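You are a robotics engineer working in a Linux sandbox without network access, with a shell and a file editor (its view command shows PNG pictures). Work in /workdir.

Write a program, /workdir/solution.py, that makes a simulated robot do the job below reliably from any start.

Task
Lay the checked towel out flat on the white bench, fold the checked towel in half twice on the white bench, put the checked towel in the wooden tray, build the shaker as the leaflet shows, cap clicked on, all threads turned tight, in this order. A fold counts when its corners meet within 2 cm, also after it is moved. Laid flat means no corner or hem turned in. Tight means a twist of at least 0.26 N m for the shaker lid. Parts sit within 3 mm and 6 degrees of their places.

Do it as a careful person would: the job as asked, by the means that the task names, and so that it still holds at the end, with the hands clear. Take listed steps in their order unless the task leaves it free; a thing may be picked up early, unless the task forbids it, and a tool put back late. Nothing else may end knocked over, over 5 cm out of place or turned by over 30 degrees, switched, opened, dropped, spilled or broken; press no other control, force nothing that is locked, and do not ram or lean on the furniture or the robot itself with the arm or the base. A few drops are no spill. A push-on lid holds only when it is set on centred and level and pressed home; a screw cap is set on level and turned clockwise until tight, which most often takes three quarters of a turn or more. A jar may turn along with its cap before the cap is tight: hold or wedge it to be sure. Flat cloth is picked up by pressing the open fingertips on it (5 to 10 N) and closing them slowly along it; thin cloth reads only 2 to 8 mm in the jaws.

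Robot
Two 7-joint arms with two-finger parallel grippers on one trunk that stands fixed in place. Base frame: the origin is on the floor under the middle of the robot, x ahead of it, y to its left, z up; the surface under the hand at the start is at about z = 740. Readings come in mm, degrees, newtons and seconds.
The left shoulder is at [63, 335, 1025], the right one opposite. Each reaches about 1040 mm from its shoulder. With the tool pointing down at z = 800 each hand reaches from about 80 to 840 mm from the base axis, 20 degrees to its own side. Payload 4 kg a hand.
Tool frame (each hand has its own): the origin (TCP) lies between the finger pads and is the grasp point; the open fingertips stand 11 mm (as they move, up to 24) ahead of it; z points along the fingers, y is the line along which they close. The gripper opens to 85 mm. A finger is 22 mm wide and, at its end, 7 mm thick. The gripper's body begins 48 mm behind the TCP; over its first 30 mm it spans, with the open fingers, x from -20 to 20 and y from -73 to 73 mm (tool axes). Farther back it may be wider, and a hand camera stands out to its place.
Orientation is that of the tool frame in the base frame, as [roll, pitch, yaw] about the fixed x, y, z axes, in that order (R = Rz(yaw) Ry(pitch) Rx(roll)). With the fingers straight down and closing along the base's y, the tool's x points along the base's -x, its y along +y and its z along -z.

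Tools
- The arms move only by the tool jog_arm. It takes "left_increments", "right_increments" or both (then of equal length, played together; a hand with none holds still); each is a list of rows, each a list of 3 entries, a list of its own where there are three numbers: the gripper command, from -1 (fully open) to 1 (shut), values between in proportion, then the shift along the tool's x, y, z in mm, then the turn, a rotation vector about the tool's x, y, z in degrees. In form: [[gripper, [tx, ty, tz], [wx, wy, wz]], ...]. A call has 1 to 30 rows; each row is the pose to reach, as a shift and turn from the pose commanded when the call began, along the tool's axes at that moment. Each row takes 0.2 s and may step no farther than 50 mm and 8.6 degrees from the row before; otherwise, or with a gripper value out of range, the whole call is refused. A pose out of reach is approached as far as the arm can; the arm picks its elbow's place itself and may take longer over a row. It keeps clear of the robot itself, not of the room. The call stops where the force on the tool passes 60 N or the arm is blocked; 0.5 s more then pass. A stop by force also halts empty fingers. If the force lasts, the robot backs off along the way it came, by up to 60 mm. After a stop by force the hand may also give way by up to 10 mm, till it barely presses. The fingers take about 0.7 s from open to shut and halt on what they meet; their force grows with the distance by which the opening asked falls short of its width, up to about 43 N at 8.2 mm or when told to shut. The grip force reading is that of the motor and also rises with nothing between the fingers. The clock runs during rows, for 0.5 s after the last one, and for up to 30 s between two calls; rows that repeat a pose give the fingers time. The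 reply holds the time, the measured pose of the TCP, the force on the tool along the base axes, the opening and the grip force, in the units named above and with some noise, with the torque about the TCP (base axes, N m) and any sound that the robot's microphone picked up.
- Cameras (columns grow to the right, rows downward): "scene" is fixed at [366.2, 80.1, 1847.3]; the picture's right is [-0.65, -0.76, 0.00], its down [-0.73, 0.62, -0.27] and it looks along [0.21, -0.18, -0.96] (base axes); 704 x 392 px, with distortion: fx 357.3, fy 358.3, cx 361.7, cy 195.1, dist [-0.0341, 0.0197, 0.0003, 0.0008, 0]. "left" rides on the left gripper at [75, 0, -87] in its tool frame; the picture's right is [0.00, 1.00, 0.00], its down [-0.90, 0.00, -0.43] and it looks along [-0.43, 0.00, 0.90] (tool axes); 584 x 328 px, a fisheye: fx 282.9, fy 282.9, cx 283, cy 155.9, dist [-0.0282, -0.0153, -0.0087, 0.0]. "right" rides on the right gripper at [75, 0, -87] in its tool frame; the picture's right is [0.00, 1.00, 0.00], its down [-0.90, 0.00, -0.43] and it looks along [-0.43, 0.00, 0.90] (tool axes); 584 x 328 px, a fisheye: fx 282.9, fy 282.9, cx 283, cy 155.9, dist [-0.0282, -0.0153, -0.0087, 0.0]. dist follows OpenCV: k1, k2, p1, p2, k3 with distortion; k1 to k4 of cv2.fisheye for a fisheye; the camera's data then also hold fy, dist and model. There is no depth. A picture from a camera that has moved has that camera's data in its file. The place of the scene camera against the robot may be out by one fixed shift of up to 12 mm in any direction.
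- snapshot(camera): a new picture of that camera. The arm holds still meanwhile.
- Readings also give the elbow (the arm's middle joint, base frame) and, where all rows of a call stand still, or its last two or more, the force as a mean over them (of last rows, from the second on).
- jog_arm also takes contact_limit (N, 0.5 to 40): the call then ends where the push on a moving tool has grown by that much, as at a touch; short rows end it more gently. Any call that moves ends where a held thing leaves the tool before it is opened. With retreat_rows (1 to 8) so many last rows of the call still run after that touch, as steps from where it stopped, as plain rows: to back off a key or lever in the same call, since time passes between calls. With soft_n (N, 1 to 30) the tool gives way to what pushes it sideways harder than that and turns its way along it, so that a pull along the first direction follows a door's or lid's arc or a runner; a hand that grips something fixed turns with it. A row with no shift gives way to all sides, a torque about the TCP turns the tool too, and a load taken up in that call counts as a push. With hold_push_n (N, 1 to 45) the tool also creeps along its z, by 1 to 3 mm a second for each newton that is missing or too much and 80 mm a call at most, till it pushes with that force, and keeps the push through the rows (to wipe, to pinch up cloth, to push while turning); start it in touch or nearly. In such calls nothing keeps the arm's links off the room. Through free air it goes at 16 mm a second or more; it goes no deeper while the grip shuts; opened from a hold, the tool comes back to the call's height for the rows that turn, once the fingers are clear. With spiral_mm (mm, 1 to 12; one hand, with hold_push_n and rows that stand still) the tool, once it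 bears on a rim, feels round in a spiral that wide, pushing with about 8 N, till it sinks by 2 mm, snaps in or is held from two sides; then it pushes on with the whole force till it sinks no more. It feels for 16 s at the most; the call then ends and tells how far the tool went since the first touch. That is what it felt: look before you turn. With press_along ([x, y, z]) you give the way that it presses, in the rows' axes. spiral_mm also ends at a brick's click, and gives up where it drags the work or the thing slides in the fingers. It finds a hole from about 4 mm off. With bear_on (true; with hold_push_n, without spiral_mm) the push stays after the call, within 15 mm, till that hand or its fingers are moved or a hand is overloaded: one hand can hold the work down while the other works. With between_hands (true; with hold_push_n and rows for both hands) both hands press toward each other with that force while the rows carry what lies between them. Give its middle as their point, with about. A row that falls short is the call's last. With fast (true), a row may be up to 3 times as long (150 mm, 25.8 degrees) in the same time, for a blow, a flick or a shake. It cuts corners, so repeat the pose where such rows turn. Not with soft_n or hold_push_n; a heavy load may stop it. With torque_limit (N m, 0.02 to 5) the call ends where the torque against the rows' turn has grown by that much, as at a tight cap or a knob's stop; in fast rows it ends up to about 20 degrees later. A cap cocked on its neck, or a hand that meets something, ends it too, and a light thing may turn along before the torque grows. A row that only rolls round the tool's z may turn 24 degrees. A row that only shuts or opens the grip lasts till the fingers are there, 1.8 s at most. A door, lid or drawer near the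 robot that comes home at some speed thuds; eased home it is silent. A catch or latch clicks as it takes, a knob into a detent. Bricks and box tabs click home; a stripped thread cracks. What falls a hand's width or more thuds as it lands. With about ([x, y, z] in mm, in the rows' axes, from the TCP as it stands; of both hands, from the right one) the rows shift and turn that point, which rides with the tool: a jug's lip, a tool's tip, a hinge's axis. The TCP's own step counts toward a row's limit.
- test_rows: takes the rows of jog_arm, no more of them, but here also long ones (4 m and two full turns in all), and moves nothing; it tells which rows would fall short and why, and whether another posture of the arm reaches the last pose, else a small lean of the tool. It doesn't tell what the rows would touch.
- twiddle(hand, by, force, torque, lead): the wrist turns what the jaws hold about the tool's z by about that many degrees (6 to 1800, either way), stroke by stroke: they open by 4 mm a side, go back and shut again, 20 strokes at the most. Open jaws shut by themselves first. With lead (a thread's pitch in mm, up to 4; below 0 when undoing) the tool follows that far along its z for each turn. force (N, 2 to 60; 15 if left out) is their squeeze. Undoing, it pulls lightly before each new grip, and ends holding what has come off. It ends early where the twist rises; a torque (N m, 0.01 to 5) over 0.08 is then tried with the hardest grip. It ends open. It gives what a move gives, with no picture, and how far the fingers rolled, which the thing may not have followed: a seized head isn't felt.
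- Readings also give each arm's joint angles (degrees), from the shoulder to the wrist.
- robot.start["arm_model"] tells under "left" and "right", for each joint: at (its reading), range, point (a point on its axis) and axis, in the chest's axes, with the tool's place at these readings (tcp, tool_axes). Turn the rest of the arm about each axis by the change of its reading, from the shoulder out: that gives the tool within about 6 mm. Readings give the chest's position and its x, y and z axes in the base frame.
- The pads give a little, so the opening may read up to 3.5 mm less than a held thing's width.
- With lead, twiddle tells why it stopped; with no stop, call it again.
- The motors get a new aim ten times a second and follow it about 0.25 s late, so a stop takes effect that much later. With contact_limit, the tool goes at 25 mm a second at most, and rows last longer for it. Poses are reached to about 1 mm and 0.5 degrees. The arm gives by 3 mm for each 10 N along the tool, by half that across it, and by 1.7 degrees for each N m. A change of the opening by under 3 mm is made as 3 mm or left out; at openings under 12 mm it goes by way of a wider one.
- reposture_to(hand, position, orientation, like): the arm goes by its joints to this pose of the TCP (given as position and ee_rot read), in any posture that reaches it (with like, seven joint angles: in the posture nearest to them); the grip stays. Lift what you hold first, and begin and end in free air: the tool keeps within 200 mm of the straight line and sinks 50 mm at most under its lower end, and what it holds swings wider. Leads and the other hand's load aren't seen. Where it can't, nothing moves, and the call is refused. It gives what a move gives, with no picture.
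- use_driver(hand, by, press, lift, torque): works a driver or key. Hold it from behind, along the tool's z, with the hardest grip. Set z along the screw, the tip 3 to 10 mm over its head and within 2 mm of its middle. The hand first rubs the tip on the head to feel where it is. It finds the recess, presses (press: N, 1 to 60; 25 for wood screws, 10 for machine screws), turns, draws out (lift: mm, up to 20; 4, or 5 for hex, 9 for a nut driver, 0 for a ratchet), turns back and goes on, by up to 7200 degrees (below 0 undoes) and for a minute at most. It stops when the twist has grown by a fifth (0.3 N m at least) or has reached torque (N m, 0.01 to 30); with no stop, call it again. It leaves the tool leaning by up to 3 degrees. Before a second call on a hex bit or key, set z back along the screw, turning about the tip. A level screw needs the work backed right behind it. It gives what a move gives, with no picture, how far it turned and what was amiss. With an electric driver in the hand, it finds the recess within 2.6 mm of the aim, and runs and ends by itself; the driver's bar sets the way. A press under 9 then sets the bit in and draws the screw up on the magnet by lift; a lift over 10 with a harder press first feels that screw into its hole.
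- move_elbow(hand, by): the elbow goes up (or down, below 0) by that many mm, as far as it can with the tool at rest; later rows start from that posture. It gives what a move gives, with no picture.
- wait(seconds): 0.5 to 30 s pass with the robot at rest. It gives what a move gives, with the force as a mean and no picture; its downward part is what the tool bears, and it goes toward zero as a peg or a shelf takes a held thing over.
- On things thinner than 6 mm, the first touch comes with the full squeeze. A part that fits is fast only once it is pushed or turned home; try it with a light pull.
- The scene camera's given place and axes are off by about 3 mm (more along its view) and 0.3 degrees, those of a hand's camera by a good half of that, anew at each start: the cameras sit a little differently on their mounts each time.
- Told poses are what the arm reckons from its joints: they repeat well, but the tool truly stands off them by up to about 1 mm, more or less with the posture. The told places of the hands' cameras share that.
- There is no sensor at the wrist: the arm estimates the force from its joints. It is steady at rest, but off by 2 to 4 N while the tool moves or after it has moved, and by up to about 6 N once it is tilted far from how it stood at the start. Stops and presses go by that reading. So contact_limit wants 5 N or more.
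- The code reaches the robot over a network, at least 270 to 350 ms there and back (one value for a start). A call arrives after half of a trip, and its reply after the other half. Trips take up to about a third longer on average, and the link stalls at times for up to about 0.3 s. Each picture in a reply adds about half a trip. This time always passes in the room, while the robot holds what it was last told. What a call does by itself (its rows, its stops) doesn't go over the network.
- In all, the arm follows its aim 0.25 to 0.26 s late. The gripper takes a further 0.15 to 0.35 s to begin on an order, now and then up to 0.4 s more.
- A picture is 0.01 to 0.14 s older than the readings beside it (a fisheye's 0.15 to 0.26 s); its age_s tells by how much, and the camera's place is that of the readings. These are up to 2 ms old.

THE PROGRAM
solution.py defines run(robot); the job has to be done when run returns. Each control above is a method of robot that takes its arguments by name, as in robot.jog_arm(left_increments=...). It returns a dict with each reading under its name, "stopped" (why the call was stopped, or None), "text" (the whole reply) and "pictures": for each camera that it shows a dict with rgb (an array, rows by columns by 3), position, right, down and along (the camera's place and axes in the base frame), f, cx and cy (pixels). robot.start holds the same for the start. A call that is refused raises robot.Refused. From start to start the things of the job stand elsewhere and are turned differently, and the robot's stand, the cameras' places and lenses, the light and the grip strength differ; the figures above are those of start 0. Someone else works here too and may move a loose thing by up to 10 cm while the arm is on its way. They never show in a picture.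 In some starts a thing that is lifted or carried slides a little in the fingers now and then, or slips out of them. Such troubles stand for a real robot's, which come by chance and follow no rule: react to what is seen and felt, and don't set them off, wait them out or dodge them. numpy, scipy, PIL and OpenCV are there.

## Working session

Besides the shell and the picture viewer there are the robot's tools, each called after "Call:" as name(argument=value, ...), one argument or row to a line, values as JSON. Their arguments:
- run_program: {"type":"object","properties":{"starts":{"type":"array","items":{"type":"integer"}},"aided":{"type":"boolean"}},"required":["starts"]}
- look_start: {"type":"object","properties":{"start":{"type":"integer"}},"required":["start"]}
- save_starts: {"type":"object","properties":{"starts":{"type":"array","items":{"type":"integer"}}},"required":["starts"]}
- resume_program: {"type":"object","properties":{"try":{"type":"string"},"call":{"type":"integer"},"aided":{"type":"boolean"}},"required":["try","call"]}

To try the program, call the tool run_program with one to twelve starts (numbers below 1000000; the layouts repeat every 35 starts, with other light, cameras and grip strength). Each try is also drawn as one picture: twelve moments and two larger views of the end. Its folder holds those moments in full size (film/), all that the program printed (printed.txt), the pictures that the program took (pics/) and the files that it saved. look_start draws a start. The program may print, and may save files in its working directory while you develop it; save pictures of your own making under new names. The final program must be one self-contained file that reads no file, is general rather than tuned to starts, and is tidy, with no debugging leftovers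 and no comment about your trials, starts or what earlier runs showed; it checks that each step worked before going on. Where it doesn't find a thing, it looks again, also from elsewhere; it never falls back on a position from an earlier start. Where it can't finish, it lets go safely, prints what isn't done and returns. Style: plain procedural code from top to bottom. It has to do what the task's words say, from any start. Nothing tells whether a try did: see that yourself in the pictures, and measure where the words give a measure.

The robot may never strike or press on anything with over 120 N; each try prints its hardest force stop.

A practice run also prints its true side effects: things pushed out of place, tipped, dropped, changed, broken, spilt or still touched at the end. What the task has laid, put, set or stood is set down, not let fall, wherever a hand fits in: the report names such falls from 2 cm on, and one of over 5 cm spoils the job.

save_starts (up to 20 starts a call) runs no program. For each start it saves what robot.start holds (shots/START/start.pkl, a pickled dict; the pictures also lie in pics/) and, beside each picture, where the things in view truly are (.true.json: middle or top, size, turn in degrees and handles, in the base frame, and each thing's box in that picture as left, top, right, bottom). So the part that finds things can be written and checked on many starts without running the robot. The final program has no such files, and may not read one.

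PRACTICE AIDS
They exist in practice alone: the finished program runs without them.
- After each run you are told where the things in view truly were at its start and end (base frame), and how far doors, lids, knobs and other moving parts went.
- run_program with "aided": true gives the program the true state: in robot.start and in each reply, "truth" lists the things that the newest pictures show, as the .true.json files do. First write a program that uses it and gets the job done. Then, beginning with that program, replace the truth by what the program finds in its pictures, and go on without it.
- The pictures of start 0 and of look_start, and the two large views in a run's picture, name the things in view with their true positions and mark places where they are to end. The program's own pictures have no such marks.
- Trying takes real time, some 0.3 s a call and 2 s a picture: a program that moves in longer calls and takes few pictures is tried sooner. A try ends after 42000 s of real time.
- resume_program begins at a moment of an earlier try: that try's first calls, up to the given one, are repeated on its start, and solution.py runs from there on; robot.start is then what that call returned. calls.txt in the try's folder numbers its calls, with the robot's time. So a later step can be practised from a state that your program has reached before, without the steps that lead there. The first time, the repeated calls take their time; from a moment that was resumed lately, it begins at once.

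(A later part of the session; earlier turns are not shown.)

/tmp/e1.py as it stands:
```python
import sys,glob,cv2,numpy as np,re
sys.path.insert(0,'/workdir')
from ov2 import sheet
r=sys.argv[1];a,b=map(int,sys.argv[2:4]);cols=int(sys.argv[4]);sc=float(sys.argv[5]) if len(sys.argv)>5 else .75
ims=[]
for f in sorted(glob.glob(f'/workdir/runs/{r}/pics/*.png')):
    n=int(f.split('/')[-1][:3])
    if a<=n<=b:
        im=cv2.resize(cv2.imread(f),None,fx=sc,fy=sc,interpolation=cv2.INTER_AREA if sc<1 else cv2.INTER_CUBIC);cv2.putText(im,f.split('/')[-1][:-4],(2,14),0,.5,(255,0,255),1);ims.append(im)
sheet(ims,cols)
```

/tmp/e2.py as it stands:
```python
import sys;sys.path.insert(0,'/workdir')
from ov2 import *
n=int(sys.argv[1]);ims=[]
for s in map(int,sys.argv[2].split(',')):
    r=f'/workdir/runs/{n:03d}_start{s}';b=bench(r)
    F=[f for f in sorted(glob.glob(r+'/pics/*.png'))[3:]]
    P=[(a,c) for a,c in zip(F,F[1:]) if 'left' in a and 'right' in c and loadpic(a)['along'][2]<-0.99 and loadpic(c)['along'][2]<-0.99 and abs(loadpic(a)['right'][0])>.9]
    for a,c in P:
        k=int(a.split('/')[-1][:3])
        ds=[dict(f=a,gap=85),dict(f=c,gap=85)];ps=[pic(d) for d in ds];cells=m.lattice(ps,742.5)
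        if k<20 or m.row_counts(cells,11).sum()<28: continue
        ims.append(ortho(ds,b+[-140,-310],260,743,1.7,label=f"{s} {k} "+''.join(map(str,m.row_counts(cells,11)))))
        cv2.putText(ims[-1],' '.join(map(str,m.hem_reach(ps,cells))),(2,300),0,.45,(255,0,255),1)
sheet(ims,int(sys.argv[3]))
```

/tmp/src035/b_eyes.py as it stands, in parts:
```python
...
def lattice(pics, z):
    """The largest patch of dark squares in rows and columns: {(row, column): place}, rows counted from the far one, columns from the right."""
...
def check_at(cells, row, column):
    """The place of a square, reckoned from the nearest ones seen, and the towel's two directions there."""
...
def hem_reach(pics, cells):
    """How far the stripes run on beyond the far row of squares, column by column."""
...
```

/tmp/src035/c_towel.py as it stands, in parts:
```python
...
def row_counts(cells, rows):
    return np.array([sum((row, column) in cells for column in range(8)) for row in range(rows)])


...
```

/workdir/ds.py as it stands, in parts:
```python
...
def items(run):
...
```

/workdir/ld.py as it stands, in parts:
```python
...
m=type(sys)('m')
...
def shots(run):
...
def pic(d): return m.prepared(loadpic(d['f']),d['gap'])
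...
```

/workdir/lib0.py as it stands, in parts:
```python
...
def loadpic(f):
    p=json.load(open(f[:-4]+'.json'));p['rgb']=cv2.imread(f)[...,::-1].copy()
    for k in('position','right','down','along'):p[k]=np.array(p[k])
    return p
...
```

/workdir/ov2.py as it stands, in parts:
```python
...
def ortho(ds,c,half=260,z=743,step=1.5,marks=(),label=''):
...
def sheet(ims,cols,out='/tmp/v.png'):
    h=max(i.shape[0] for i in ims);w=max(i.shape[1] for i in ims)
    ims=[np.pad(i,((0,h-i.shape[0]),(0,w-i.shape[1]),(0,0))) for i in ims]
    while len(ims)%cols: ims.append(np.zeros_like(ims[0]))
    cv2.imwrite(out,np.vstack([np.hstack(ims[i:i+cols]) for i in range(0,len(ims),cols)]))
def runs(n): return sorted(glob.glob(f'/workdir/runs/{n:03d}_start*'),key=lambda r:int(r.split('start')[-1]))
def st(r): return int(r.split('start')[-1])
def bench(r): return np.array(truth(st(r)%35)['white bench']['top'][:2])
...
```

```bash
cd /workdir; cat > /tmp/f7.py <<'E'
import sys;sys.path.insert(0,'/workdir')
from ov2 import *
def tipof(f):
    p=loadpic(f);C=np.array([p['right'],p['down'],p['along']]).T
    Ct=np.array([[0,1,0],[-.903,0,-.43],[-.43,0,.903]]).T
    R=C@Ct.T;tcp=np.array(p['position'])-R@[75,0,-87];return tcp+24*R[:,2],R
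for n in (33,34,35):
  rows=[]
  for r in runs(n):
    e=bench(r)[0]-350;F=sorted(glob.glob(r+'/pics/*.png'))[3:]
    for a,c in zip(F,F[1:]):
        if 'left' in a and 'right' in c:
            (l,Rl),(t,Rr)=tipof(a),tipof(c)
            if abs(l[2]-870)<6 and abs(t[2]-869)<6 and abs(l[0]-e-35)<15:
                s=f"{n} {st(r)} e{e:.0f} span {np.linalg.norm(t-l):.0f} pitch top {np.degrees(np.arcsin(-Rl[0,2])):.0f}"
                if n<35:
                    S=shots(r);g=lambda tag:[d for d in S if d['tag']==tag and 'T' in d]
                    if g('c shut'):
                        d=g('c shut')[0];l0,R0=tipof(d['f']);s+=f" grip pitch {np.degrees(np.arcsin(-R0[0,2])):.0f} A in tool {(R0.T@(d['T'][0]-l0)).round()[[0,2]]} D {(R0.T@(d['T'][3]-l0)).round()[[0,2]]}"
                    if g('f2 top'):
                        d=g('f2 top')[0];s+=f" top A {(Rl.T@(d['T'][0]-l)).round()[[0,2]]}"
                    if g('f2 laid'):
                        d=g('f2 laid')[0];s+=f" laid A-B {(d['T'][0]-d['T'][1])[:2]}"
                    if g('packet'):
                        T=g('packet')[0]['T'];s+=f" packet A-B {(T[0]-T[1])[:2]} D-B {(T[3]-T[1])[:2]}"
                rows.append((e,s));break
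  for e,s in sorted(rows): print(s)
E
python3 /tmp/f7.py | sed -E 's/\[ +/[/g; s/ +/ /g; s/\.([] ])/\1/g'
```

```text
34 10 e280 span 200 pitch top -0 grip pitch 12 A in tool [2 -34] D [2 -40] top A [1 -34] laid A-B [12 0] packet A-B [7 -14] D-B [7 -23]
34 14 e280 span 213 pitch top -0 grip pitch 13 A in tool [3 -38] D [4 -40] top A [3 -38] laid A-B [11 5] packet A-B [-4 -5] D-B [0 -16]
34 9 e280 span 207 pitch top -0 grip pitch -0 A in tool [13 -31] D [17 -35] top A [16 -31] laid A-B [18 23] packet A-B [5 -7] D-B [11 -18]
34 21 e330 span 203 pitch top -0 grip pitch 1 A in tool [5 -30] D [4 -26] top A [6 -29] laid A-B [11 4] packet A-B [3 -8] D-B [4 -10]
34 23 e330 span 201 pitch top -0 grip pitch -0 A in tool [9 -35] D [9 -31] top A [9 -37] laid A-B [20 5] packet A-B [8 -16] D-B [12 -20]
34 25 e380 span 204 pitch top -0 grip pitch -0 A in tool [13 -30] D [17 -35] top A [13 -28] laid A-B [19 47] packet A-B [6 10] D-B [12 8]
34 32 e380 span 198 pitch top -0 grip pitch 0 A in tool [2 -12] D [6 -13] top A [2 -12] laid A-B [5 29] packet A-B [-9 9] D-B [4 -11]
35 1035 e230 span 194 pitch top 0
35 1045 e230 span 191 pitch top -0
35 1039 e280 span 199 pitch top -0
35 1019 e330 span 206 pitch top 0
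35 1021 e330 span 210 pitch top -0
35 1034 e330 span 206 pitch top -0
35 1046 e330 span 200 pitch top -0
35 1020 e380 span 210 pitch top 0
35 1023 e380 span 201 pitch top -0
35 1041 e380 span 210 pitch top -0
35 1048 e380 span 205 pitch top -0
35 1049 e380 span 209 pitch top -0
```

```bash
cd /workdir; ls -d /tmp/src0*; diff /tmp/src034/c_towel.py src/c_towel.py | grep -E "along \+|carry\(|way = |grip_overhang"; grep -n "way = \|grip_overhang(\"left\", corner" /tmp/src033/c_towel.py; python3 /tmp/e1.py 035_start1048 20 146 4 0.7
```

```text
/tmp/src031
/tmp/src032
/tmp/src033
/tmp/src034
/tmp/src035
<     carry({"left": tip("left") + shift}, {"left": -15}, 8)
>     carry({"left": tip("left") + [3 - 75 * rot("left")[0, 2], -13, 53]}, {"left": -15}, 6)
<         x, y = near + 8 * along + 32 * left_of(along)
>         x, y = near + 5 * along + 36 * left_of(along)
93:        way = [(s, max(z, deepest)) for s, z in way]
352:    way = [(-16, TOP - 34), (11, TOP - 33), (11, TOP - 20), (14, TOP - 5), (19, TOP + 7)]
354:    if not any(grip_overhang("left", corner + shift, -leftward, r, 85, way, 26, 2) for shift in ((0, 0), (1, 4), (2, -4), (0, 9))):
468:    way = [(-9, TOP - depth), (19, TOP - depth + 1), (19, TOP - depth / 2), (19, TOP - 5), (22, TOP + 7)]
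```

View /tmp/v.png

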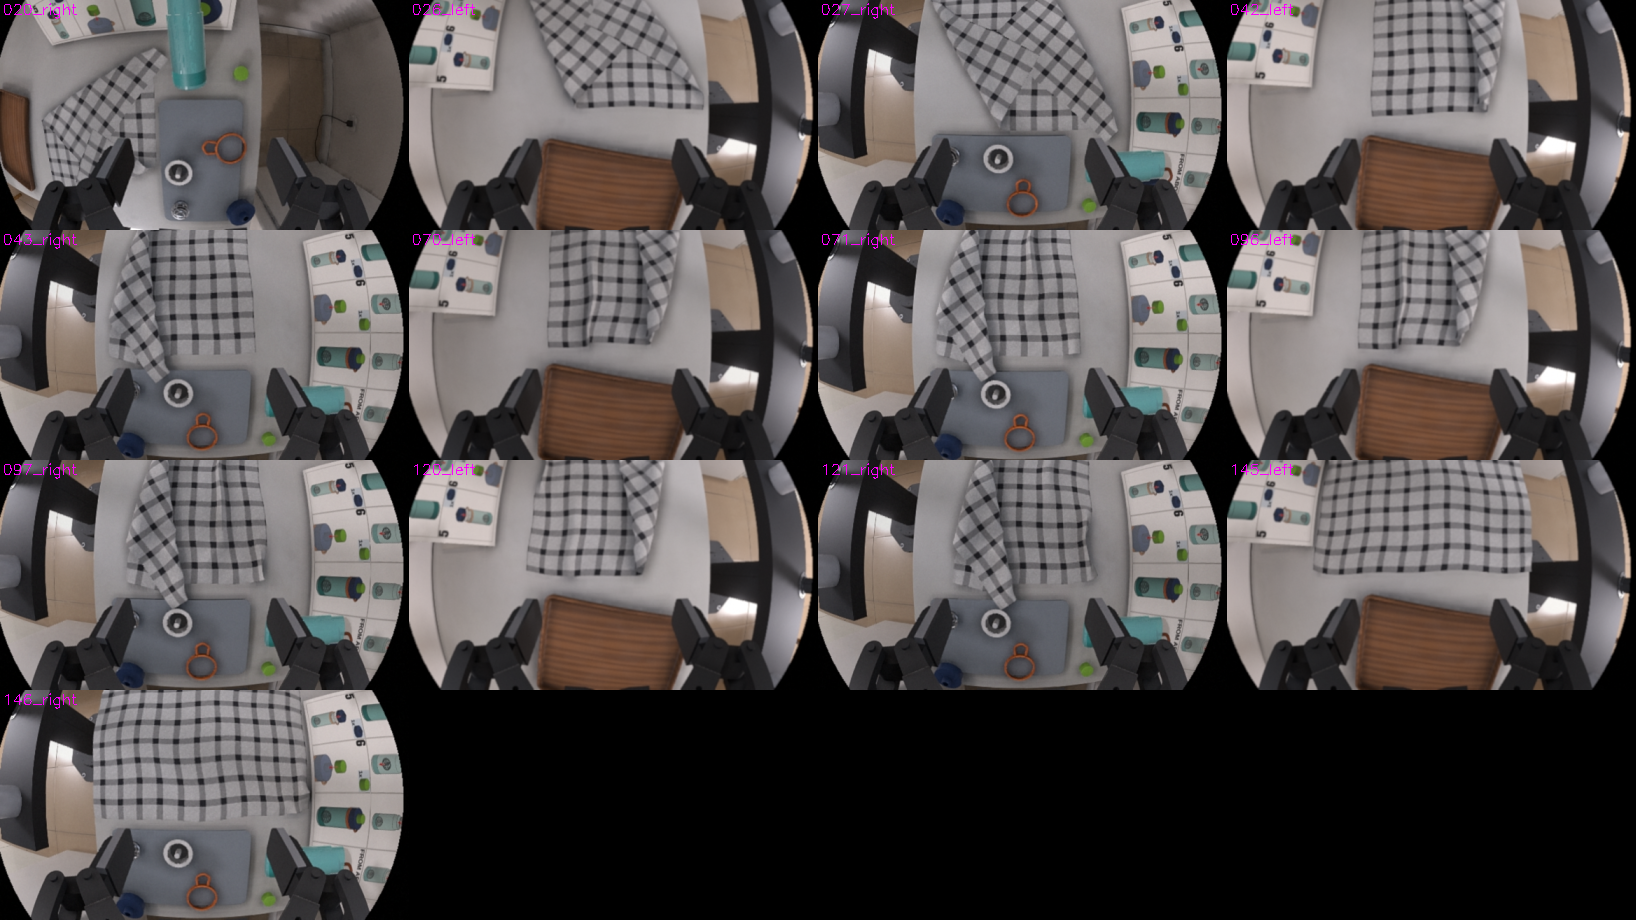

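```bash
cd /workdir; sed -n 20,125p runs/035_start1048/calls.txt | awk '{printf "%s:%.1f%s ", $1, $2-p, substr($4,1,1); p=$2}'; echo; echo; sed -n 12,60p runs/035_start1041/calls.txt | awk '{printf "%s:%.1f%s ", $1, $2-p, substr($4,1,1); p=$2}'; echo; python3 /tmp/e2.py 35 1048 4;  python3 - <<'E'
import sys;sys.path.insert(0,'/workdir')
from ov2 import *
r='runs/035_start1048/pics/';ims=[]
for a,c in (('042','043'),('070','071'),('096','097'),('120','121')):
    ds=[dict(f=r+a+'_left.png',gap=85),dict(f=r+c+'_right.png',gap=85)];ps=[pic(d) for d in ds];cells=m.lattice(ps,742.5)
    print(m.row_counts(cells,11),m.hem_reach(ps,cells),[m.check_at(cells,0,k)[0].round() for k in (0,7)])
    ims.append(ortho(ds,np.array([600,-200]),240,743,1.15,marks=[(p,(0,0,255) if k[0]==0 else (0,255,0)) for k,p in cells.items()]))
sheet(ims,4)
E
```

```text
20:51.5s 21:0.6s 22:2.9j 23:1.9j 24:5.8j 25:2.7j 26:4.6j 27:3.1j 28:4.6j 29:3.3j 30:2.5j 31:0.3s 32:0.6s 33:3.1j 34:2.7j 35:5.2j 36:2.5j 37:2.5j 38:1.9j 39:3.5j 40:2.5j 41:1.9j 42:1.9j 43:5.1j 44:2.9j 45:1.9j 46:1.1j 47:1.6j 48:2.0j 49:1.5j 50:1.8j 51:2.7j 52:0.4s 53:0.6s 54:3.2j 55:1.8j 56:4.3j 57:2.5j 58:3.4j 59:1.9j 60:3.3j 61:2.1j 62:2.1j 63:1.9j 64:5.1j 65:2.7j 66:2.1j 67:1.1j 68:2.1j 69:1.9j 70:1.7j 71:1.9j 72:2.6j 73:0.5s 74:0.6s 75:3.0j 76:1.9j 77:3.1j 78:3.2j 79:2.1j 80:2.0j 81:3.3j 82:2.1j 83:1.9j 84:1.9j 85:3.7j 86:2.3j 87:2.1j 88:1.1j 89:2.1j 90:2.6j 91:1.5j 92:2.0j 93:2.1j 94:0.4s 95:0.8s 96:3.0j 97:1.8j 98:4.3j 99:2.5j 100:1.9j 101:1.9j 102:8.5j 103:2.3j 104:2.7j 105:1.9j 106:19.4j 107:2.5j 108:6.8j 109:2.8j 110:6.7j 111:1.8j 112:2.7j 113:3.7j 114:0.5s 115:0.5s 116:3.0j 117:2.6j 118:3.9j 119:6.9j 120:3.5j 121:3.3j 122:2.3j 123:5.3j 124:5.5j 125:2.5j 

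12:26.2r 13:1.0j 14:0.3s 15:2.1r 16:1.0j 17:0.3s 18:3.6j 19:1.8j 20:2.9j 21:3.7j 22:2.3j 23:2.7r 24:0.2s 25:6.2r 26:1.6j 27:0.3s 28:0.4s 29:2.9j 30:2.5j 31:3.8j 32:2.5j 33:3.8j 34:2.8j 35:4.3j 36:3.0j 37:2.0j 38:0.3s 39:0.4s 40:2.9j 41:2.6j 42:4.1j 43:2.5j 44:5.8j 45:2.6j 46:5.9j 47:1.8j 48:3.6j 49:3.0j 50:0.3s 51:0.4s 52:2.6j 53:2.5j 54:5.9j 55:3.1j 56:4.1j 57:3.2j 58:2.9j 59:5.0j 60:3.0j 
[8 8 8 8 7 0 0 0 0 0 0] [34 36 34 32 34 36 34 34] [array([ 670., -315.]), array([665., -44.])]
[8 8 7 8 6 1 0 0 0 0 0] [30 34 34 32 34 36 34 34] [array([ 688., -316.]), array([678., -37.])]
[8 8 7 8 6 1 0 0 0 0 0] [14 26 34 34 34 36 34 34] [array([ 704., -312.]), array([694., -35.])]
[8 8 8 8 6 2 0 0 0 0 0] [12 10  8 18 32 34 32 32] [array([ 724., -311.]), array([726., -46.])]
```

View /tmp/v.png

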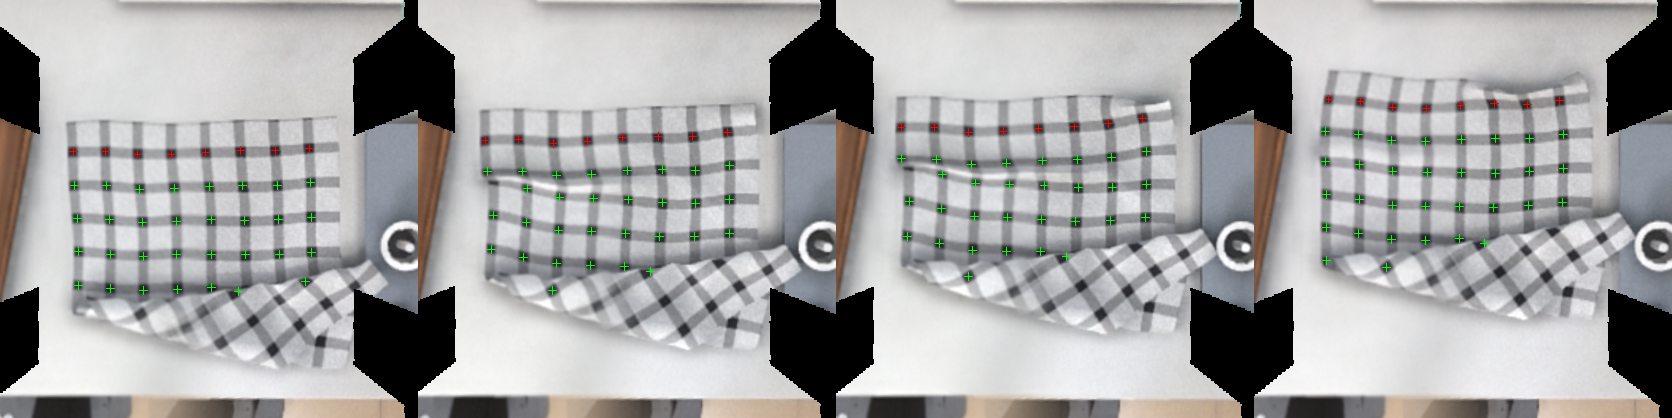

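```bash
cd /workdir; grep -B3 -A1 -E "SLIPPED" runs/02[7-9]*/log.txt runs/03*/log.txt | grep -v "AT \|TW \|TR " | sed -E 's/q \[.*\] el \[[^]]*\]//; s/runs.//; s/.log.txt//' | cut -c1-250; grep -l "left the tool" runs/0[2-3]*/log.txt | wc -l;  grep -h "left the tool" runs/03*/log.txt | grep -o "\] [a-z_/]* stopped" | sort | uniq -c
```

```text
030_start11-    >> got lid 62.0
030_start11-183 t 445.4 r [612.7, -341.3, 782.8] [180, 0, 0] F [-1.9, -1.6, 2.4] gap 42.0 1.9  set_down/bring stopped in row 14 (right hand): the held thing left the tool; the commanded pose is now the measured one
030_start11-184 t 446.9 r [641.3, -318.6, 782.7] [180, 0, 0] F [-0.5, -0.5, 2.6] gap 0.0 31.9  set_down/bring 
030_start11:    >> SLIPPED lid
030_start11-185 t 449.2 r [640.8, -319.3, 970.6] [180, 0, 0] F [-1.8, -2.0, 1.4] gap 0.0 32.0  bring/rise 
--
030_start16-    >> got lid 60.0
030_start16-133 t 313.6 r [622.2, -310.0, 781.0] [180, 0, 0] F [-0.8, 0.5, 0.4] gap 4.8 2.1  set_down/bring stopped in row 13 (right hand): the held thing left the tool; the commanded pose is now the measured one
030_start16-134 t 315.5 r [690.4, -258.9, 782.8] [180, 0, 0] F [0.7, 0.3, -0.4] gap 0.0 31.3  set_down/bring 
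030_start16:    >> SLIPPED lid
030_start16-135 t 317.9 r [690.2, -260.0, 971.0] [180, 0, 0] F [-0.3, 0.8, -0.7] gap 0.0 31.4  bring/rise 
--
030_start22-215 t 602.0 r [582.9, -120.7, 949.5] [178, -2, 12] F [-0.4, -0.2, 1.5] gap 0.0 34.8  screw_on/jaws 
030_start22-216 t 603.1 r [583.1, -120.5, 953.3] [178, -2, 12] F [-0.6, 0.3, 1.1] gap 0.0 35.7  fit/rise 
030_start22-217 t 606.4 r [689.1, -215.5, 782.4] [178, -2, 12] F [0.4, 0.0, 0.5] gap 0.0 35.2  set_down/bring 
030_start22:    >> SLIPPED lid
030_start22-218 t 608.7 r [688.6, -215.1, 970.8] [178, -2, 12] F [2.4, 0.8, 0.6] gap 0.0 35.7  bring/rise 
--
030_start3-180 t 456.4 r [586.9, -115.3, 949.1] [-180, 0, 0] F [0.3, 0.4, 0.2] gap 60.0 41.1  fit/rise 
030_start3-181 t 459.7 r [685.9, -210.0, 807.9] [180, 1, 0] F [-0.8, 0.9, 0.9] gap 0.0 32.5  set_down/bring stopped in row 10 (right hand): the held thing left the tool; the commanded pose is now the measured one
030_start3:    >> SLIPPED ring
030_start3-182 t 461.7 r [685.8, -209.7, 970.1] [180, 1, 0] F [0.7, 0.8, 0.3] gap 0.0 33.4  bring/rise 
15
      4 ] drape/sweep stopped
      2 ] pinch/bear stopped
      2 ] pinch/clamp stopped
      1 ] scoop/bear stopped
      1 ] scoop/clamp stopped
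      3 ] set_down/bring stopped
```

```bash
cd /workdir; grep -E "left the tool" runs/027*/log.txt runs/03*/log.txt | sed -E 's/q \[.*\] el \[[^]]*\]//; s/runs.//; s/.log.txt//' | cut -c1-200; grep -B2 "thud" runs/027*/log.txt runs/03*/log.txt | grep -v "AT \|TW \|TR \|^--" | sed -E 's/q \[.*\] el \[[^]]*\]//; s/runs.//; s/.log.txt//' | cut -c1-170 | head -70
```

```text
027_start16:21 t 58.3 w345 r [580.2, -159.1, 895.3] [179.8, 0.0, 0.1] F [-1.5, 0.3, 0.6] M [-0.02, -0.3, 0.12] gap 14.7 2.0  stopped in row 13 (right hand): the held thing left the tool; the commanded
027_start16:66 t 142.5 w683 r [537.9, -307.4, 923.1] [179.9, 0.0, -0.2] F [-0.6, 0.0, -0.1] M [-0.07, -0.26, 0.12] gap 0.0 20.7  stopped in row 14 (right hand): the held thing left the tool; the comma
027_start3:21 t 61.0 w305 r [598.1, -161.0, 913.1] [179.6, 0.2, -0.3] F [-0.3, 0.7, 0.2] M [-0.12, -0.03, 0.04] gap 0.0 19.3  stopped in row 11 (right hand): the held thing left the tool; the commande
030_start11:183 t 445.4 r [612.7, -341.3, 782.8] [180, 0, 0] F [-1.9, -1.6, 2.4] gap 42.0 1.9  set_down/bring stopped in row 14 (right hand): the held thing left the tool; the commanded pose is now th
030_start16:133 t 313.6 r [622.2, -310.0, 781.0] [180, 0, 0] F [-0.8, 0.5, 0.4] gap 4.8 2.1  set_down/bring stopped in row 13 (right hand): the held thing left the tool; the commanded pose is now the 
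030_start3:181 t 459.7 r [685.9, -210.0, 807.9] [180, 1, 0] F [-0.8, 0.9, 0.9] gap 0.0 32.5  set_down/bring stopped in row 10 (right hand): the held thing left the tool; the commanded pose is now the 
032_start2:92 t 291.6 l [772.5, -72.5, 832.3] [-163, -8, -94] F [-0.9, 0.9, -0.6] gap 0.0 24.5  drape/sweep stopped in row 5 (left hand): the held thing left the tool; the commanded pose is now the me
032_start2:92 t 291.6 r [754.4, -349.2, 843.6] [-180, 0, 87] F [-0.2, 0.7, 0.2] gap 2.5 32.7  drape/sweep stopped in row 5 (left hand): the held thing left the tool; the commanded pose is now the meas
032_start2:130 t 416.6 l [782.9, -48.3, 766.1] [-163, -9, -91] F [-0.3, 1.6, 1.4] gap 0.0 23.0  pinch/clamp stopped in row 3 (left hand): the held thing left the tool; the commanded pose is now the me
032_start2:130 t 416.6 r [771.3, -341.3, 771.1] [180, 0, 90] F [-1.8, 0.8, 4.3] gap 1.5 32.8  pinch/clamp stopped in row 3 (left hand): the held thing left the tool; the commanded pose is now the meas
033_start20:69 t 175.3 r [430.1, 1.1, 766.0] [175, 0, -2] F [0.3, 0.7, 0.1] gap 12.7 0.4  scoop/bear stopped in row 10 (right hand): the held thing left the tool; the commanded pose is now the measure
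034_start2:86 t 228.9 l [603.4, -34.1, 849.2] [-180, 0, -90] F [-1.3, -0.4, -0.2] gap 0.0 26.3  drape/sweep stopped in row 5 (left hand): the held thing left the tool; the commanded pose is now the me
034_start2:86 t 228.9 r [602.8, -317.3, 850.9] [-180, 0, 90] F [-0.6, 0.8, 1.3] gap 3.2 32.7  drape/sweep stopped in row 5 (left hand): the held thing left the tool; the commanded pose is now the meas
034_start20:84 t 202.2 r [418.5, -11.9, 765.5] [174, 0, -2] F [0.0, -0.2, 1.0] gap 0.0 25.5  scoop/clamp stopped in row 3 (right hand): the held thing left the tool; the commanded pose is now the meas
034_start32:45 t 129.3 l [568.4, 85.1, 766.0] [-180, 0, -90] F [0.6, -0.4, 0.5] gap 16.6 0.6  pinch/bear stopped in row 9 (right hand): the held thing left the tool; the commanded pose is now the meas
034_start32:45 t 129.3 r [569.9, -184.2, 765.9] [180, 0, 90] F [3.3, 2.1, 0.0] gap 18.4 0.2  pinch/bear stopped in row 9 (right hand): the held thing left the tool; the commanded pose is now the measu
027_start13-67 t 138.8 w563 r [370.2, -315.6, 927.1] [179.5, -0.2, 1.1] F [-1.4, -1.1, -0.5] M [0.27, -0.02, -0.02] gap 52.4 0.0  
027_start13-    >> the right upper arm leant on something, up to 15 N
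027_start13:    >> heard: thud
027_start13-68 t 141.6 w571 r [531.1, -111.6, 990.0] [179.5, -0.1, 1.0] F [-1.7, -0.2, 0.0] M [-0.03, 0.04, 0.16] gap 51.9 0.2  
027_start13-    >> the right upper arm leant on something, up to 12 N
027_start13:    >> heard: thud, thud
027_start18-36 snap right
027_start18-37 t 85.5 w389 r [580.8, -58.7, 913.8] [179.8, 0.0, 0.1] F [-0.3, -0.4, 1.1] M [-0.02, -0.07, 0.15] gap 52.9 0.0  
027_start18:    >> heard: thud
027_start21-37 snap right
027_start21-38 t 94.7 w463 r [579.5, -159.2, 914.4] [-179.9, 0.0, 0.0] F [0.1, 1.4, -0.1] M [-0.25, -0.05, 0.21] gap 51.6 0.1  
027_start21:    >> heard: thud
027_start30-37 snap right
027_start30-38 t 85.6 w383 r [481.1, -108.9, 915.0] [179.0, 2.2, -0.3] F [1.0, -0.5, -0.1] M [-0.15, 0.22, -0.02] gap 51.8 0.0  
027_start30:    >> heard: thud
027_start34-36 snap right
027_start34-37 t 85.4 w377 r [578.9, -61.0, 914.7] [179.9, 0.0, 0.0] F [-0.9, 0.7, 0.4] M [-0.33, -0.01, 0.07] gap 52.5 0.0  
027_start34:    >> heard: thud
027_start8-66 snap right
027_start8-67 t 137.2 w588 r [581.2, -108.8, 913.0] [-180.0, 0.1, -0.1] F [1.8, -0.9, 1.4] M [0.09, 0.18, -0.15] gap 51.5 0.1  
027_start8:    >> heard: thud
030_start0-119 t 299.5 r [579.8, -100.6, 914.6] [-180, 0, 0] F [-0.2, 0.0, 2.7] gap 37.6 41.3  drop_in/sink 
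030_start0-120 t 301.0 r [579.8, -100.6, 914.6] [-180, 0, 0] F [-0.2, 0.1, 2.8] gap 52.1 0.0  drop_in/jaws 
030_start0:    !! heard: thud
030_start1-93 t 220.0 r [578.9, -102.9, 914.1] [180, 0, 0] F [-0.8, -1.1, 1.3] gap 37.4 39.0  drop_in/sink 
030_start1-94 t 221.5 r [579.0, -102.9, 914.3] [180, 0, 0] F [-0.8, -1.1, 1.4] gap 52.5 0.1  drop_in/jaws 
030_start1:    !! heard: thud
030_start11-142 t 352.3 r [531.5, -224.1, 913.3] [-180, 0, 0] F [-1.3, -2.1, 4.5] gap 37.5 38.3  drop_in/sink 
030_start11-143 t 353.8 r [531.7, -224.1, 913.3] [-180, 0, 0] F [-1.1, -2.1, 4.4] gap 52.5 0.1  drop_in/jaws 
030_start11:    !! heard: thud
030_start16-92 t 225.8 r [581.4, -165.3, 913.9] [-180, 0, 0] F [-0.4, 0.8, -0.5] gap 37.6 37.4  drop_in/sink 
030_start16-93 t 227.2 r [581.6, -165.3, 914.2] [-180, 0, 0] F [-0.4, 0.8, -0.4] gap 52.5 0.1  drop_in/jaws 
030_start16:    !! heard: thud
030_start17-127 t 297.6 r [478.2, -198.3, 914.2] [-176, 3, 30] F [-1.9, -0.4, 1.5] gap 37.5 41.2  drop_in/sink 
030_start17-128 t 299.2 r [478.2, -198.6, 914.6] [-176, 3, 30] F [-1.3, -0.1, 2.0] gap 51.9 0.1  drop_in/jaws 
030_start17:    !! heard: thud
030_start22-149 t 365.0 r [578.9, -118.3, 914.6] [180, 0, 0] F [0.1, 1.1, 0.7] gap 37.6 42.9  drop_in/sink 
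030_start22-150 t 366.5 r [579.1, -118.3, 914.5] [180, 0, 0] F [0.1, 1.1, 0.9] gap 52.0 0.1  drop_in/jaws 
030_start22:    !! heard: thud
030_start3-145 t 371.4 r [580.0, -120.2, 914.6] [-180, 0, 0] F [0.0, 1.2, 0.4] gap 37.6 41.2  drop_in/sink 
030_start3-146 t 372.9 r [579.8, -120.2, 914.5] [-180, 0, 0] F [0.1, 1.2, 0.6] gap 52.0 0.0  drop_in/jaws 
030_start3:    !! heard: thud
030_start30-26 t 51.3 r [275.2, -325.2, 776.5] [179, 3, 0] F [0.6, 0.4, 0.7] gap 37.4 25.6  set_down/sink stopped in row 7 (right hand): the force on the tool changed by 
030_start30-27 t 52.9 r [276.3, -325.5, 776.5] [179, 3, 0] F [0.0, -1.0, -0.2] gap 60.1 0.1  set_down/jaws 
030_start30:    !! heard: thud
030_start30-28 t 55.0 r [275.8, -324.9, 929.7] [179, 3, 0] F [1.3, -1.3, -0.9] gap 60.1 0.0  set_down/rise 
030_start30:    !! heard: thud
030_start9-152 t 330.4 r [530.3, -200.8, 914.3] [-180, 0, 20] F [-0.5, -0.4, 0.3] gap 37.4 41.4  drop_in/sink 
030_start9-153 t 331.8 r [530.2, -200.8, 914.4] [-180, 0, 20] F [-0.5, -0.4, 0.4] gap 51.9 0.1  drop_in/jaws 
030_start9:    !! heard: thud
033_start13-95 t 225.6 r [532.0, -102.4, 914.9] [180, 0, 20] F [-1.1, 0.3, 1.3] gap 37.6 40.5  drop_in/sink 
033_start13-96 t 227.0 r [532.0, -102.3, 914.9] [-180, 0, 20] F [-1.0, 0.3, 1.5] gap 51.9 0.0  drop_in/jaws 
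033_start13:    !! heard: thud
033_start16-58 t 134.8 r [580.3, -163.7, 913.7] [-180, 0, 0] F [0.4, 1.6, 0.5] gap 37.6 38.6  drop_in/sink 
033_start16-59 t 136.4 r [580.3, -163.8, 913.8] [-180, 0, 0] F [0.3, 1.4, 0.3] gap 52.0 0.1  drop_in/jaws 
033_start16:    !! heard: thud
033_start29-87 t 184.4 r [579.8, -70.6, 914.1] [-180, 0, 0] F [1.2, -0.1, 0.9] gap 37.7 41.9  drop_in/sink 
033_start29-88 t 185.8 r [579.9, -70.5, 914.2] [-180, 0, 0] F [1.0, -0.2, 1.1] gap 52.0 0.1  drop_in/jaws 
033_start29:    !! heard: thud
033_start3-69 t 150.2 r [579.7, -119.4, 913.7] [180, 0, 0] F [0.6, 1.8, 0.2] gap 37.6 38.9  drop_in/sink 
033_start3-70 t 151.7 r [579.8, -119.4, 913.7] [180, 0, 0] F [0.6, 1.9, 0.4] gap 52.0 0.0  drop_in/jaws 
033_start3:    !! heard: thud
```

```bash
cd /workdir; python3 - <<'E'
import sys;sys.path.insert(0,'/workdir')
from ov2 import *
for r in runs(35):
    F=[f for f in sorted(glob.glob(r+'/pics/*.png'))[3:]]
    P=[(a,c) for a,c in zip(F,F[1:]) if 'left' in a and 'right' in c and loadpic(a)['along'][2]<-0.99 and loadpic(c)['along'][2]<-0.99 and abs(loadpic(a)['right'][0])>.9]
    a,c=P[-2];ps=[pic(dict(f=f,gap=85)) for f in (a,c)];cells=m.lattice(ps,742.5);e=bench(r)[0]-350
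    print(st(r),e,m.row_counts(cells,11),m.hem_reach(ps,cells),[round(m.check_at(cells,i,j)[0][0]-e) for i in (0,10) for j in (0,7)])
E
for r in 032_start2 034_start2; do echo $r; grep -E " l \[.*(pinch/|drape/sweep)|>> rows|flat step" runs/$r/log.txt | sed -E 's/q \[.*\] el \[[^]]*\]//' | cut -c1-130 | head -32; done
```

```text
1019 330.0 [8 8 8 8 8 8 8 8 8 8 8] [24 32 34 34 34  8 30 30] [421, 420, 20, 21]
1020 380.0 [8 8 8 8 8 8 8 8 8 8 8] [30 24 34 32 34 36 32 32] [424, 441, 24, 39]
1021 330.0 [8 8 8 8 8 8 8 8 8 8 8] [32 32 34 32 34  8 16 18] [422, 426, 26, 24]
1023 380.0 [8 8 8 8 8 8 8 8 8 8 0] [28 32 34 34 34  8 30 30] [402, 401, -1, -1]
1034 330.0 [8 8 8 8 8 8 8 8 8 8 8] [30 32 34 32 34  8 30 32] [416, 418, 14, 21]
1035 230.0 [8 8 8 8 8 8 8 8 8 8 0] [30 34 34 32 34 36 30 30] [389, 393, -10, -10]
1039 280.0 [8 8 8 8 8 8 8 8 8 8 0] [24 32 34 32 36 36 34 30] [387, 388, -11, -13]
1041 380.0 [8 8 8 8 8 8 8 8 8 8 8] [28 36 36 34 32 26 16 18] [443, 457, 44, 60]
1045 230.0 [8 8 8 8 8 8 8 8 8 8 2] [28 16 14 18 36 38 30 26] [392, 408, -11, 9]
1046 330.0 [8 8 8 8 8 8 8 8 8 8 8] [24 30 34 30 36 38 32 28] [442, 449, 40, 44]
1048 380.0 [8 8 8 8 8 8 8 8 8 8 8] [ 8 28 34 34 34 34 28 28] [416, 425, 22, 22]
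1049 380.0 [8 8 8 8 8 8 8 8 8 8 8] [28 32 34 32 34 36 32 32] [416, 411, 19, 8]
032_start2
    >> rows [0 0 0 0 0 0 0 0 0 0] [0. 0. 0. 0. 0. 0. 0. 0.]
22 t 53.4 l [633.1, -78.6, 821.0] [180, 0, -90] F [0.6, 0.3, -0.3] gap 50.4 0.1  pinch/glide 
24 t 60.3 l [633.8, -78.9, 765.7] [-180, 0, -90] F [-3.1, 0.6, 7.9] gap 12.7 1.9  pinch/bear 
25 t 67.2 l [634.3, -78.5, 765.8] [-180, 0, -90] F [-0.2, -0.2, 3.5] gap 4.8 4.1  pinch/clamp 
26 t 69.2 l [633.9, -77.5, 765.5] [-180, 0, -90] F [-0.6, -0.1, 3.1] gap 3.2 32.8  pinch/clamp 
    >> rows [8 8 8 8 6 2 0 0 0 0] [34 34 32 32 34 36 36 34]
34 t 88.1 l [669.3, -62.0, 821.1] [-178, -1, -90] F [0.1, 0.2, -0.6] gap 46.0 0.1  pinch/glide 
36 t 94.5 l [669.6, -63.7, 766.0] [-179, -1, -90] F [-2.5, 1.0, 7.9] gap 12.0 1.5  pinch/bear 
37 t 97.2 l [670.1, -63.4, 765.6] [-178, -1, -90] F [-1.3, 0.5, 3.6] gap 0.0 27.1  pinch/clamp 
40 t 104.5 l [668.6, -63.5, 765.9] [-179, -1, -90] F [-2.7, 0.3, 5.7] gap 12.0 1.1  pinch/bear 
41 t 106.9 l [669.1, -62.8, 765.4] [-179, -1, -90] F [-1.2, -0.6, 2.0] gap 0.0 24.2  pinch/clamp 
44 t 116.0 l [670.3, -63.1, 765.8] [-179, -1, -90] F [-1.6, -1.4, 7.2] gap 12.7 1.5  pinch/bear 
45 t 118.3 l [669.9, -62.8, 765.8] [-179, -1, -90] F [0.1, -1.3, 4.4] gap 2.5 32.7  pinch/clamp 
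46 t 124.3 l [358.5, -66.8, 1207.3] [-180, 0, -90] F [0.3, -0.3, 0.7] gap 2.5 32.8  drape/sweep 
47 t 126.5 l [361.2, -67.3, 1023.4] [180, 0, -90] F [0.5, -1.3, -0.3] gap 2.5 32.5  drape/sweep 
48 t 132.6 l [794.7, -63.1, 788.2] [-159, -11, -92] F [0.4, 1.2, -1.1] gap 2.5 33.1  drape/sweep 
49 t 133.8 l [795.5, -63.3, 770.0] [-159, -11, -92] F [-0.4, 1.2, -0.6] gap 2.5 32.5  drape/sweep 
    >> rows [8 8 8 8 8 8 8 8 8 8] [16 16 14 18 34  8 22 22]
54 t 143.8 l [711.6, -72.6, 820.3] [-170, -5, -96] F [-0.5, 0.3, -1.2] gap 50.4 0.0  pinch/glide 
56 t 149.1 l [713.9, -73.0, 767.7] [-171, -4, -96] F [-1.3, -0.4, 6.8] gap 13.7 0.1  pinch/bear 
57 t 151.5 l [714.2, -72.4, 766.1] [-171, -4, -96] F [-0.8, -0.8, 3.3] gap 0.0 23.1  pinch/clamp 
60 t 164.2 l [714.9, -74.6, 764.3] [-171, -5, -96] F [0.0, -1.0, 10.3] gap 12.3 2.1  pinch/bear 
61 t 166.6 l [714.9, -74.3, 765.9] [-171, -5, -96] F [1.4, -1.5, 7.9] gap 0.0 20.0  pinch/clamp 
64 t 185.8 l [713.8, -72.7, 764.3] [-171, -5, -96] F [-1.5, -0.2, 12.3] gap 14.8 1.6  pinch/bear 
65 t 192.6 l [714.9, -72.8, 765.5] [-171, -5, -96] F [0.9, -0.5, 9.8] gap 6.8 2.9  pinch/clamp 
66 t 194.9 l [714.6, -72.7, 766.0] [-171, -5, -96] F [0.8, -1.0, 9.6] gap 2.5 32.2  pinch/clamp 
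    >> rows [8 8 8 0 0 0 0 0 0 0] [30 32 30 32 34 36 38 38]
74 t 212.2 l [741.4, -54.0, 820.8] [-168, -6, -93] F [-0.2, 1.1, -2.1] gap 46.4 0.0  pinch/glide 
76 t 218.2 l [743.8, -55.4, 768.7] [-168, -6, -93] F [-0.9, -0.6, 6.7] gap 12.0 0.7  pinch/bear 
77 t 225.1 l [744.2, -55.4, 768.4] [-168, -6, -93] F [0.8, -1.2, 3.6] gap 2.9 32.6  pinch/clamp 
80 t 235.4 l [359.9, -64.8, 1205.0] [180, 0, -90] F [-0.3, -0.9, -0.3] gap 2.9 32.6  drape/sweep 
81 t 238.3 l [361.3, -66.5, 1024.9] [180, 0, -90] F [1.2, 0.0, -0.7] gap 2.9 32.6  drape/sweep 
034_start2
22 t 55.3 l [634.3, -77.2, 820.8] [180, 0, -90] F [-1.5, -0.2, -0.4] gap 50.4 0.1  pinch/glide 
24 t 61.8 l [633.2, -79.8, 765.6] [-180, 0, -90] F [-0.5, -1.0, 6.0] gap 12.7 3.6  pinch/bear 
25 t 68.9 l [634.2, -79.8, 765.6] [-180, 0, -90] F [1.0, -0.8, 3.4] gap 4.8 4.2  pinch/clamp 
26 t 70.9 l [633.2, -78.7, 765.7] [180, 0, -90] F [1.2, -1.3, 2.1] gap 3.2 23.7  pinch/clamp 
    >> rows [8 8 8 8 6 2 0 0 0 0 0] [34 32 32 32 34 36 34 32]
34 t 90.1 l [660.8, -48.0, 821.0] [-180, 0, -87] F [-0.2, 0.4, 0.6] gap 46.0 0.1  pinch/glide 
36 t 97.5 l [660.0, -50.9, 765.8] [-180, 0, -87] F [-2.0, 0.8, 7.1] gap 12.3 1.5  pinch/bear 
37 t 100.2 l [660.3, -50.0, 765.7] [180, 0, -87] F [-1.8, 0.7, 4.0] gap 2.5 33.1  pinch/clamp 
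38 t 105.4 l [355.8, -50.8, 1205.0] [-180, 0, -90] F [0.0, 0.2, -1.2] gap 2.5 32.9  drape/sweep 
39 t 107.5 l [362.1, -50.1, 1024.6] [-180, 0, -90] F [0.5, -0.6, -0.4] gap 2.5 32.6  drape/sweep 
40 t 113.5 l [793.8, -47.0, 784.0] [-160, -10, -92] F [0.3, -1.1, -1.1] gap 2.5 32.5  drape/sweep 
41 t 114.9 l [795.2, -45.6, 770.1] [-160, -10, -92] F [-1.6, -1.1, -0.3] gap 2.5 32.7  drape/sweep 
    >> rows [8 8 8 8 8 8 8 8 8 8 8] [26 30 32 30 36  8 32 22]
46 t 124.9 l [574.2, -63.0, 823.0] [-180, 0, -91] F [0.0, 0.0, -0.3] gap 46.4 0.1  pinch/glide 
48 t 130.8 l [575.1, -64.8, 765.8] [-180, 0, -91] F [-0.1, 0.1, 7.6] gap 12.3 0.7  pinch/bear 
49 t 133.2 l [575.1, -64.8, 765.8] [180, 0, -91] F [1.0, -0.2, 3.1] gap 2.5 33.4  pinch/clamp 
    >> rows [8 8 8 8 8 8 1 0 0 0 0] [12 12 12 16 30 36 34 34]
57 t 153.0 l [670.7, -29.2, 821.8] [180, 0, -89] F [0.8, -0.6, 1.0] gap 46.0 0.0  pinch/glide 
59 t 158.1 l [670.6, -31.2, 765.7] [-180, 0, -89] F [-2.2, 0.6, 9.2] gap 12.3 1.7  pinch/bear 
60 t 164.9 l [671.0, -31.2, 765.7] [-180, 0, -89] F [-0.7, -0.4, 4.5] gap 2.5 32.6  pinch/clamp 
62 t 172.0 l [355.2, -51.3, 1204.6] [-180, 0, -90] F [0.1, 0.7, -0.7] gap 2.5 32.9  drape/sweep 
63 t 174.0 l [362.7, -50.6, 1024.0] [180, 0, -90] F [0.4, 0.0, 0.7] gap 2.5 33.2  drape/sweep 
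64 t 179.4 l [795.7, -46.5, 787.1] [-160, -10, -92] F [0.0, 0.2, -1.8] gap 2.5 32.7  drape/sweep 
65 t 180.9 l [795.6, -45.4, 770.5] [-160, -10, -92] F [-0.4, 1.0, -1.7] gap 2.5 32.3  drape/sweep 
    >> rows [7 8 8 8 8 8 8 8 8 8 8] [ 8  8  8  8 16 28 24 30]
70 t 189.4 l [589.8, -65.3, 821.7] [180, 0, -94] F [0.6, 0.7, -0.6] gap 46.4 0.0  pinch/glide 
72 t 195.5 l [592.1, -63.8, 765.8] [180, 0, -94] F [-1.1, 0.1, 5.7] gap 12.0 1.1  pinch/bear 
73 t 198.3 l [592.5, -63.8, 765.7] [-180, 0, -94] F [1.0, -1.4, 3.3] gap 2.5 33.1  pinch/clamp 
    >> rows [8 8 8 8 8 8 2 0 0 0 0] [10 12 10 12 14 14 14 14]
81 t 216.9 l [652.0, -31.4, 821.5] [180, 0, -90] F [0.3, -0.3, -0.2] gap 46.0 0.0  pinch/glide 
83 t 222.3 l [654.6, -33.2, 765.8] [-180, 0, -90] F [-1.3, -0.2, 6.1] gap 14.8 8.9  pinch/bear 
84 t 224.9 l [654.4, -33.1, 765.8] [-180, 0, -90] F [-1.2, -0.9, 3.9] gap 12.7 23.5  pinch/clamp 
```

```bash
cd /workdir; cat > /tmp/f8.py <<'E'
import sys;sys.path.insert(0,'/workdir')
from ov2 import *
ims=[]
for r in runs(int(sys.argv[1])):
    F=[f for f in sorted(glob.glob(r+'/pics/*.png'))[3:]]
    P=[(a,c) for a,c in zip(F,F[1:]) if 'left' in a and 'right' in c and loadpic(a)['along'][2]<-0.99 and loadpic(c)['along'][2]<-0.99 and abs(loadpic(a)['right'][0])>.9]
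    a,c=P[-2];ds=[dict(f=f,gap=85) for f in (a,c)];ps=[pic(d) for d in ds];cells=m.lattice(ps,742.5)
    c=(m.check_at(cells,0,0)[0]+m.check_at(cells,0,7)[0])/2
    im=ortho(ds,c+[0,-12],185,743,0.45)[270:500].copy()
    cv2.putText(im,f"{st(r)} {m.hem_reach(ps,cells)}",(2,14),0,.55,(255,0,255),1);ims.append(im)
sheet(ims,2)
E
python3 /tmp/f8.py 35
```

```text
(no output)
```

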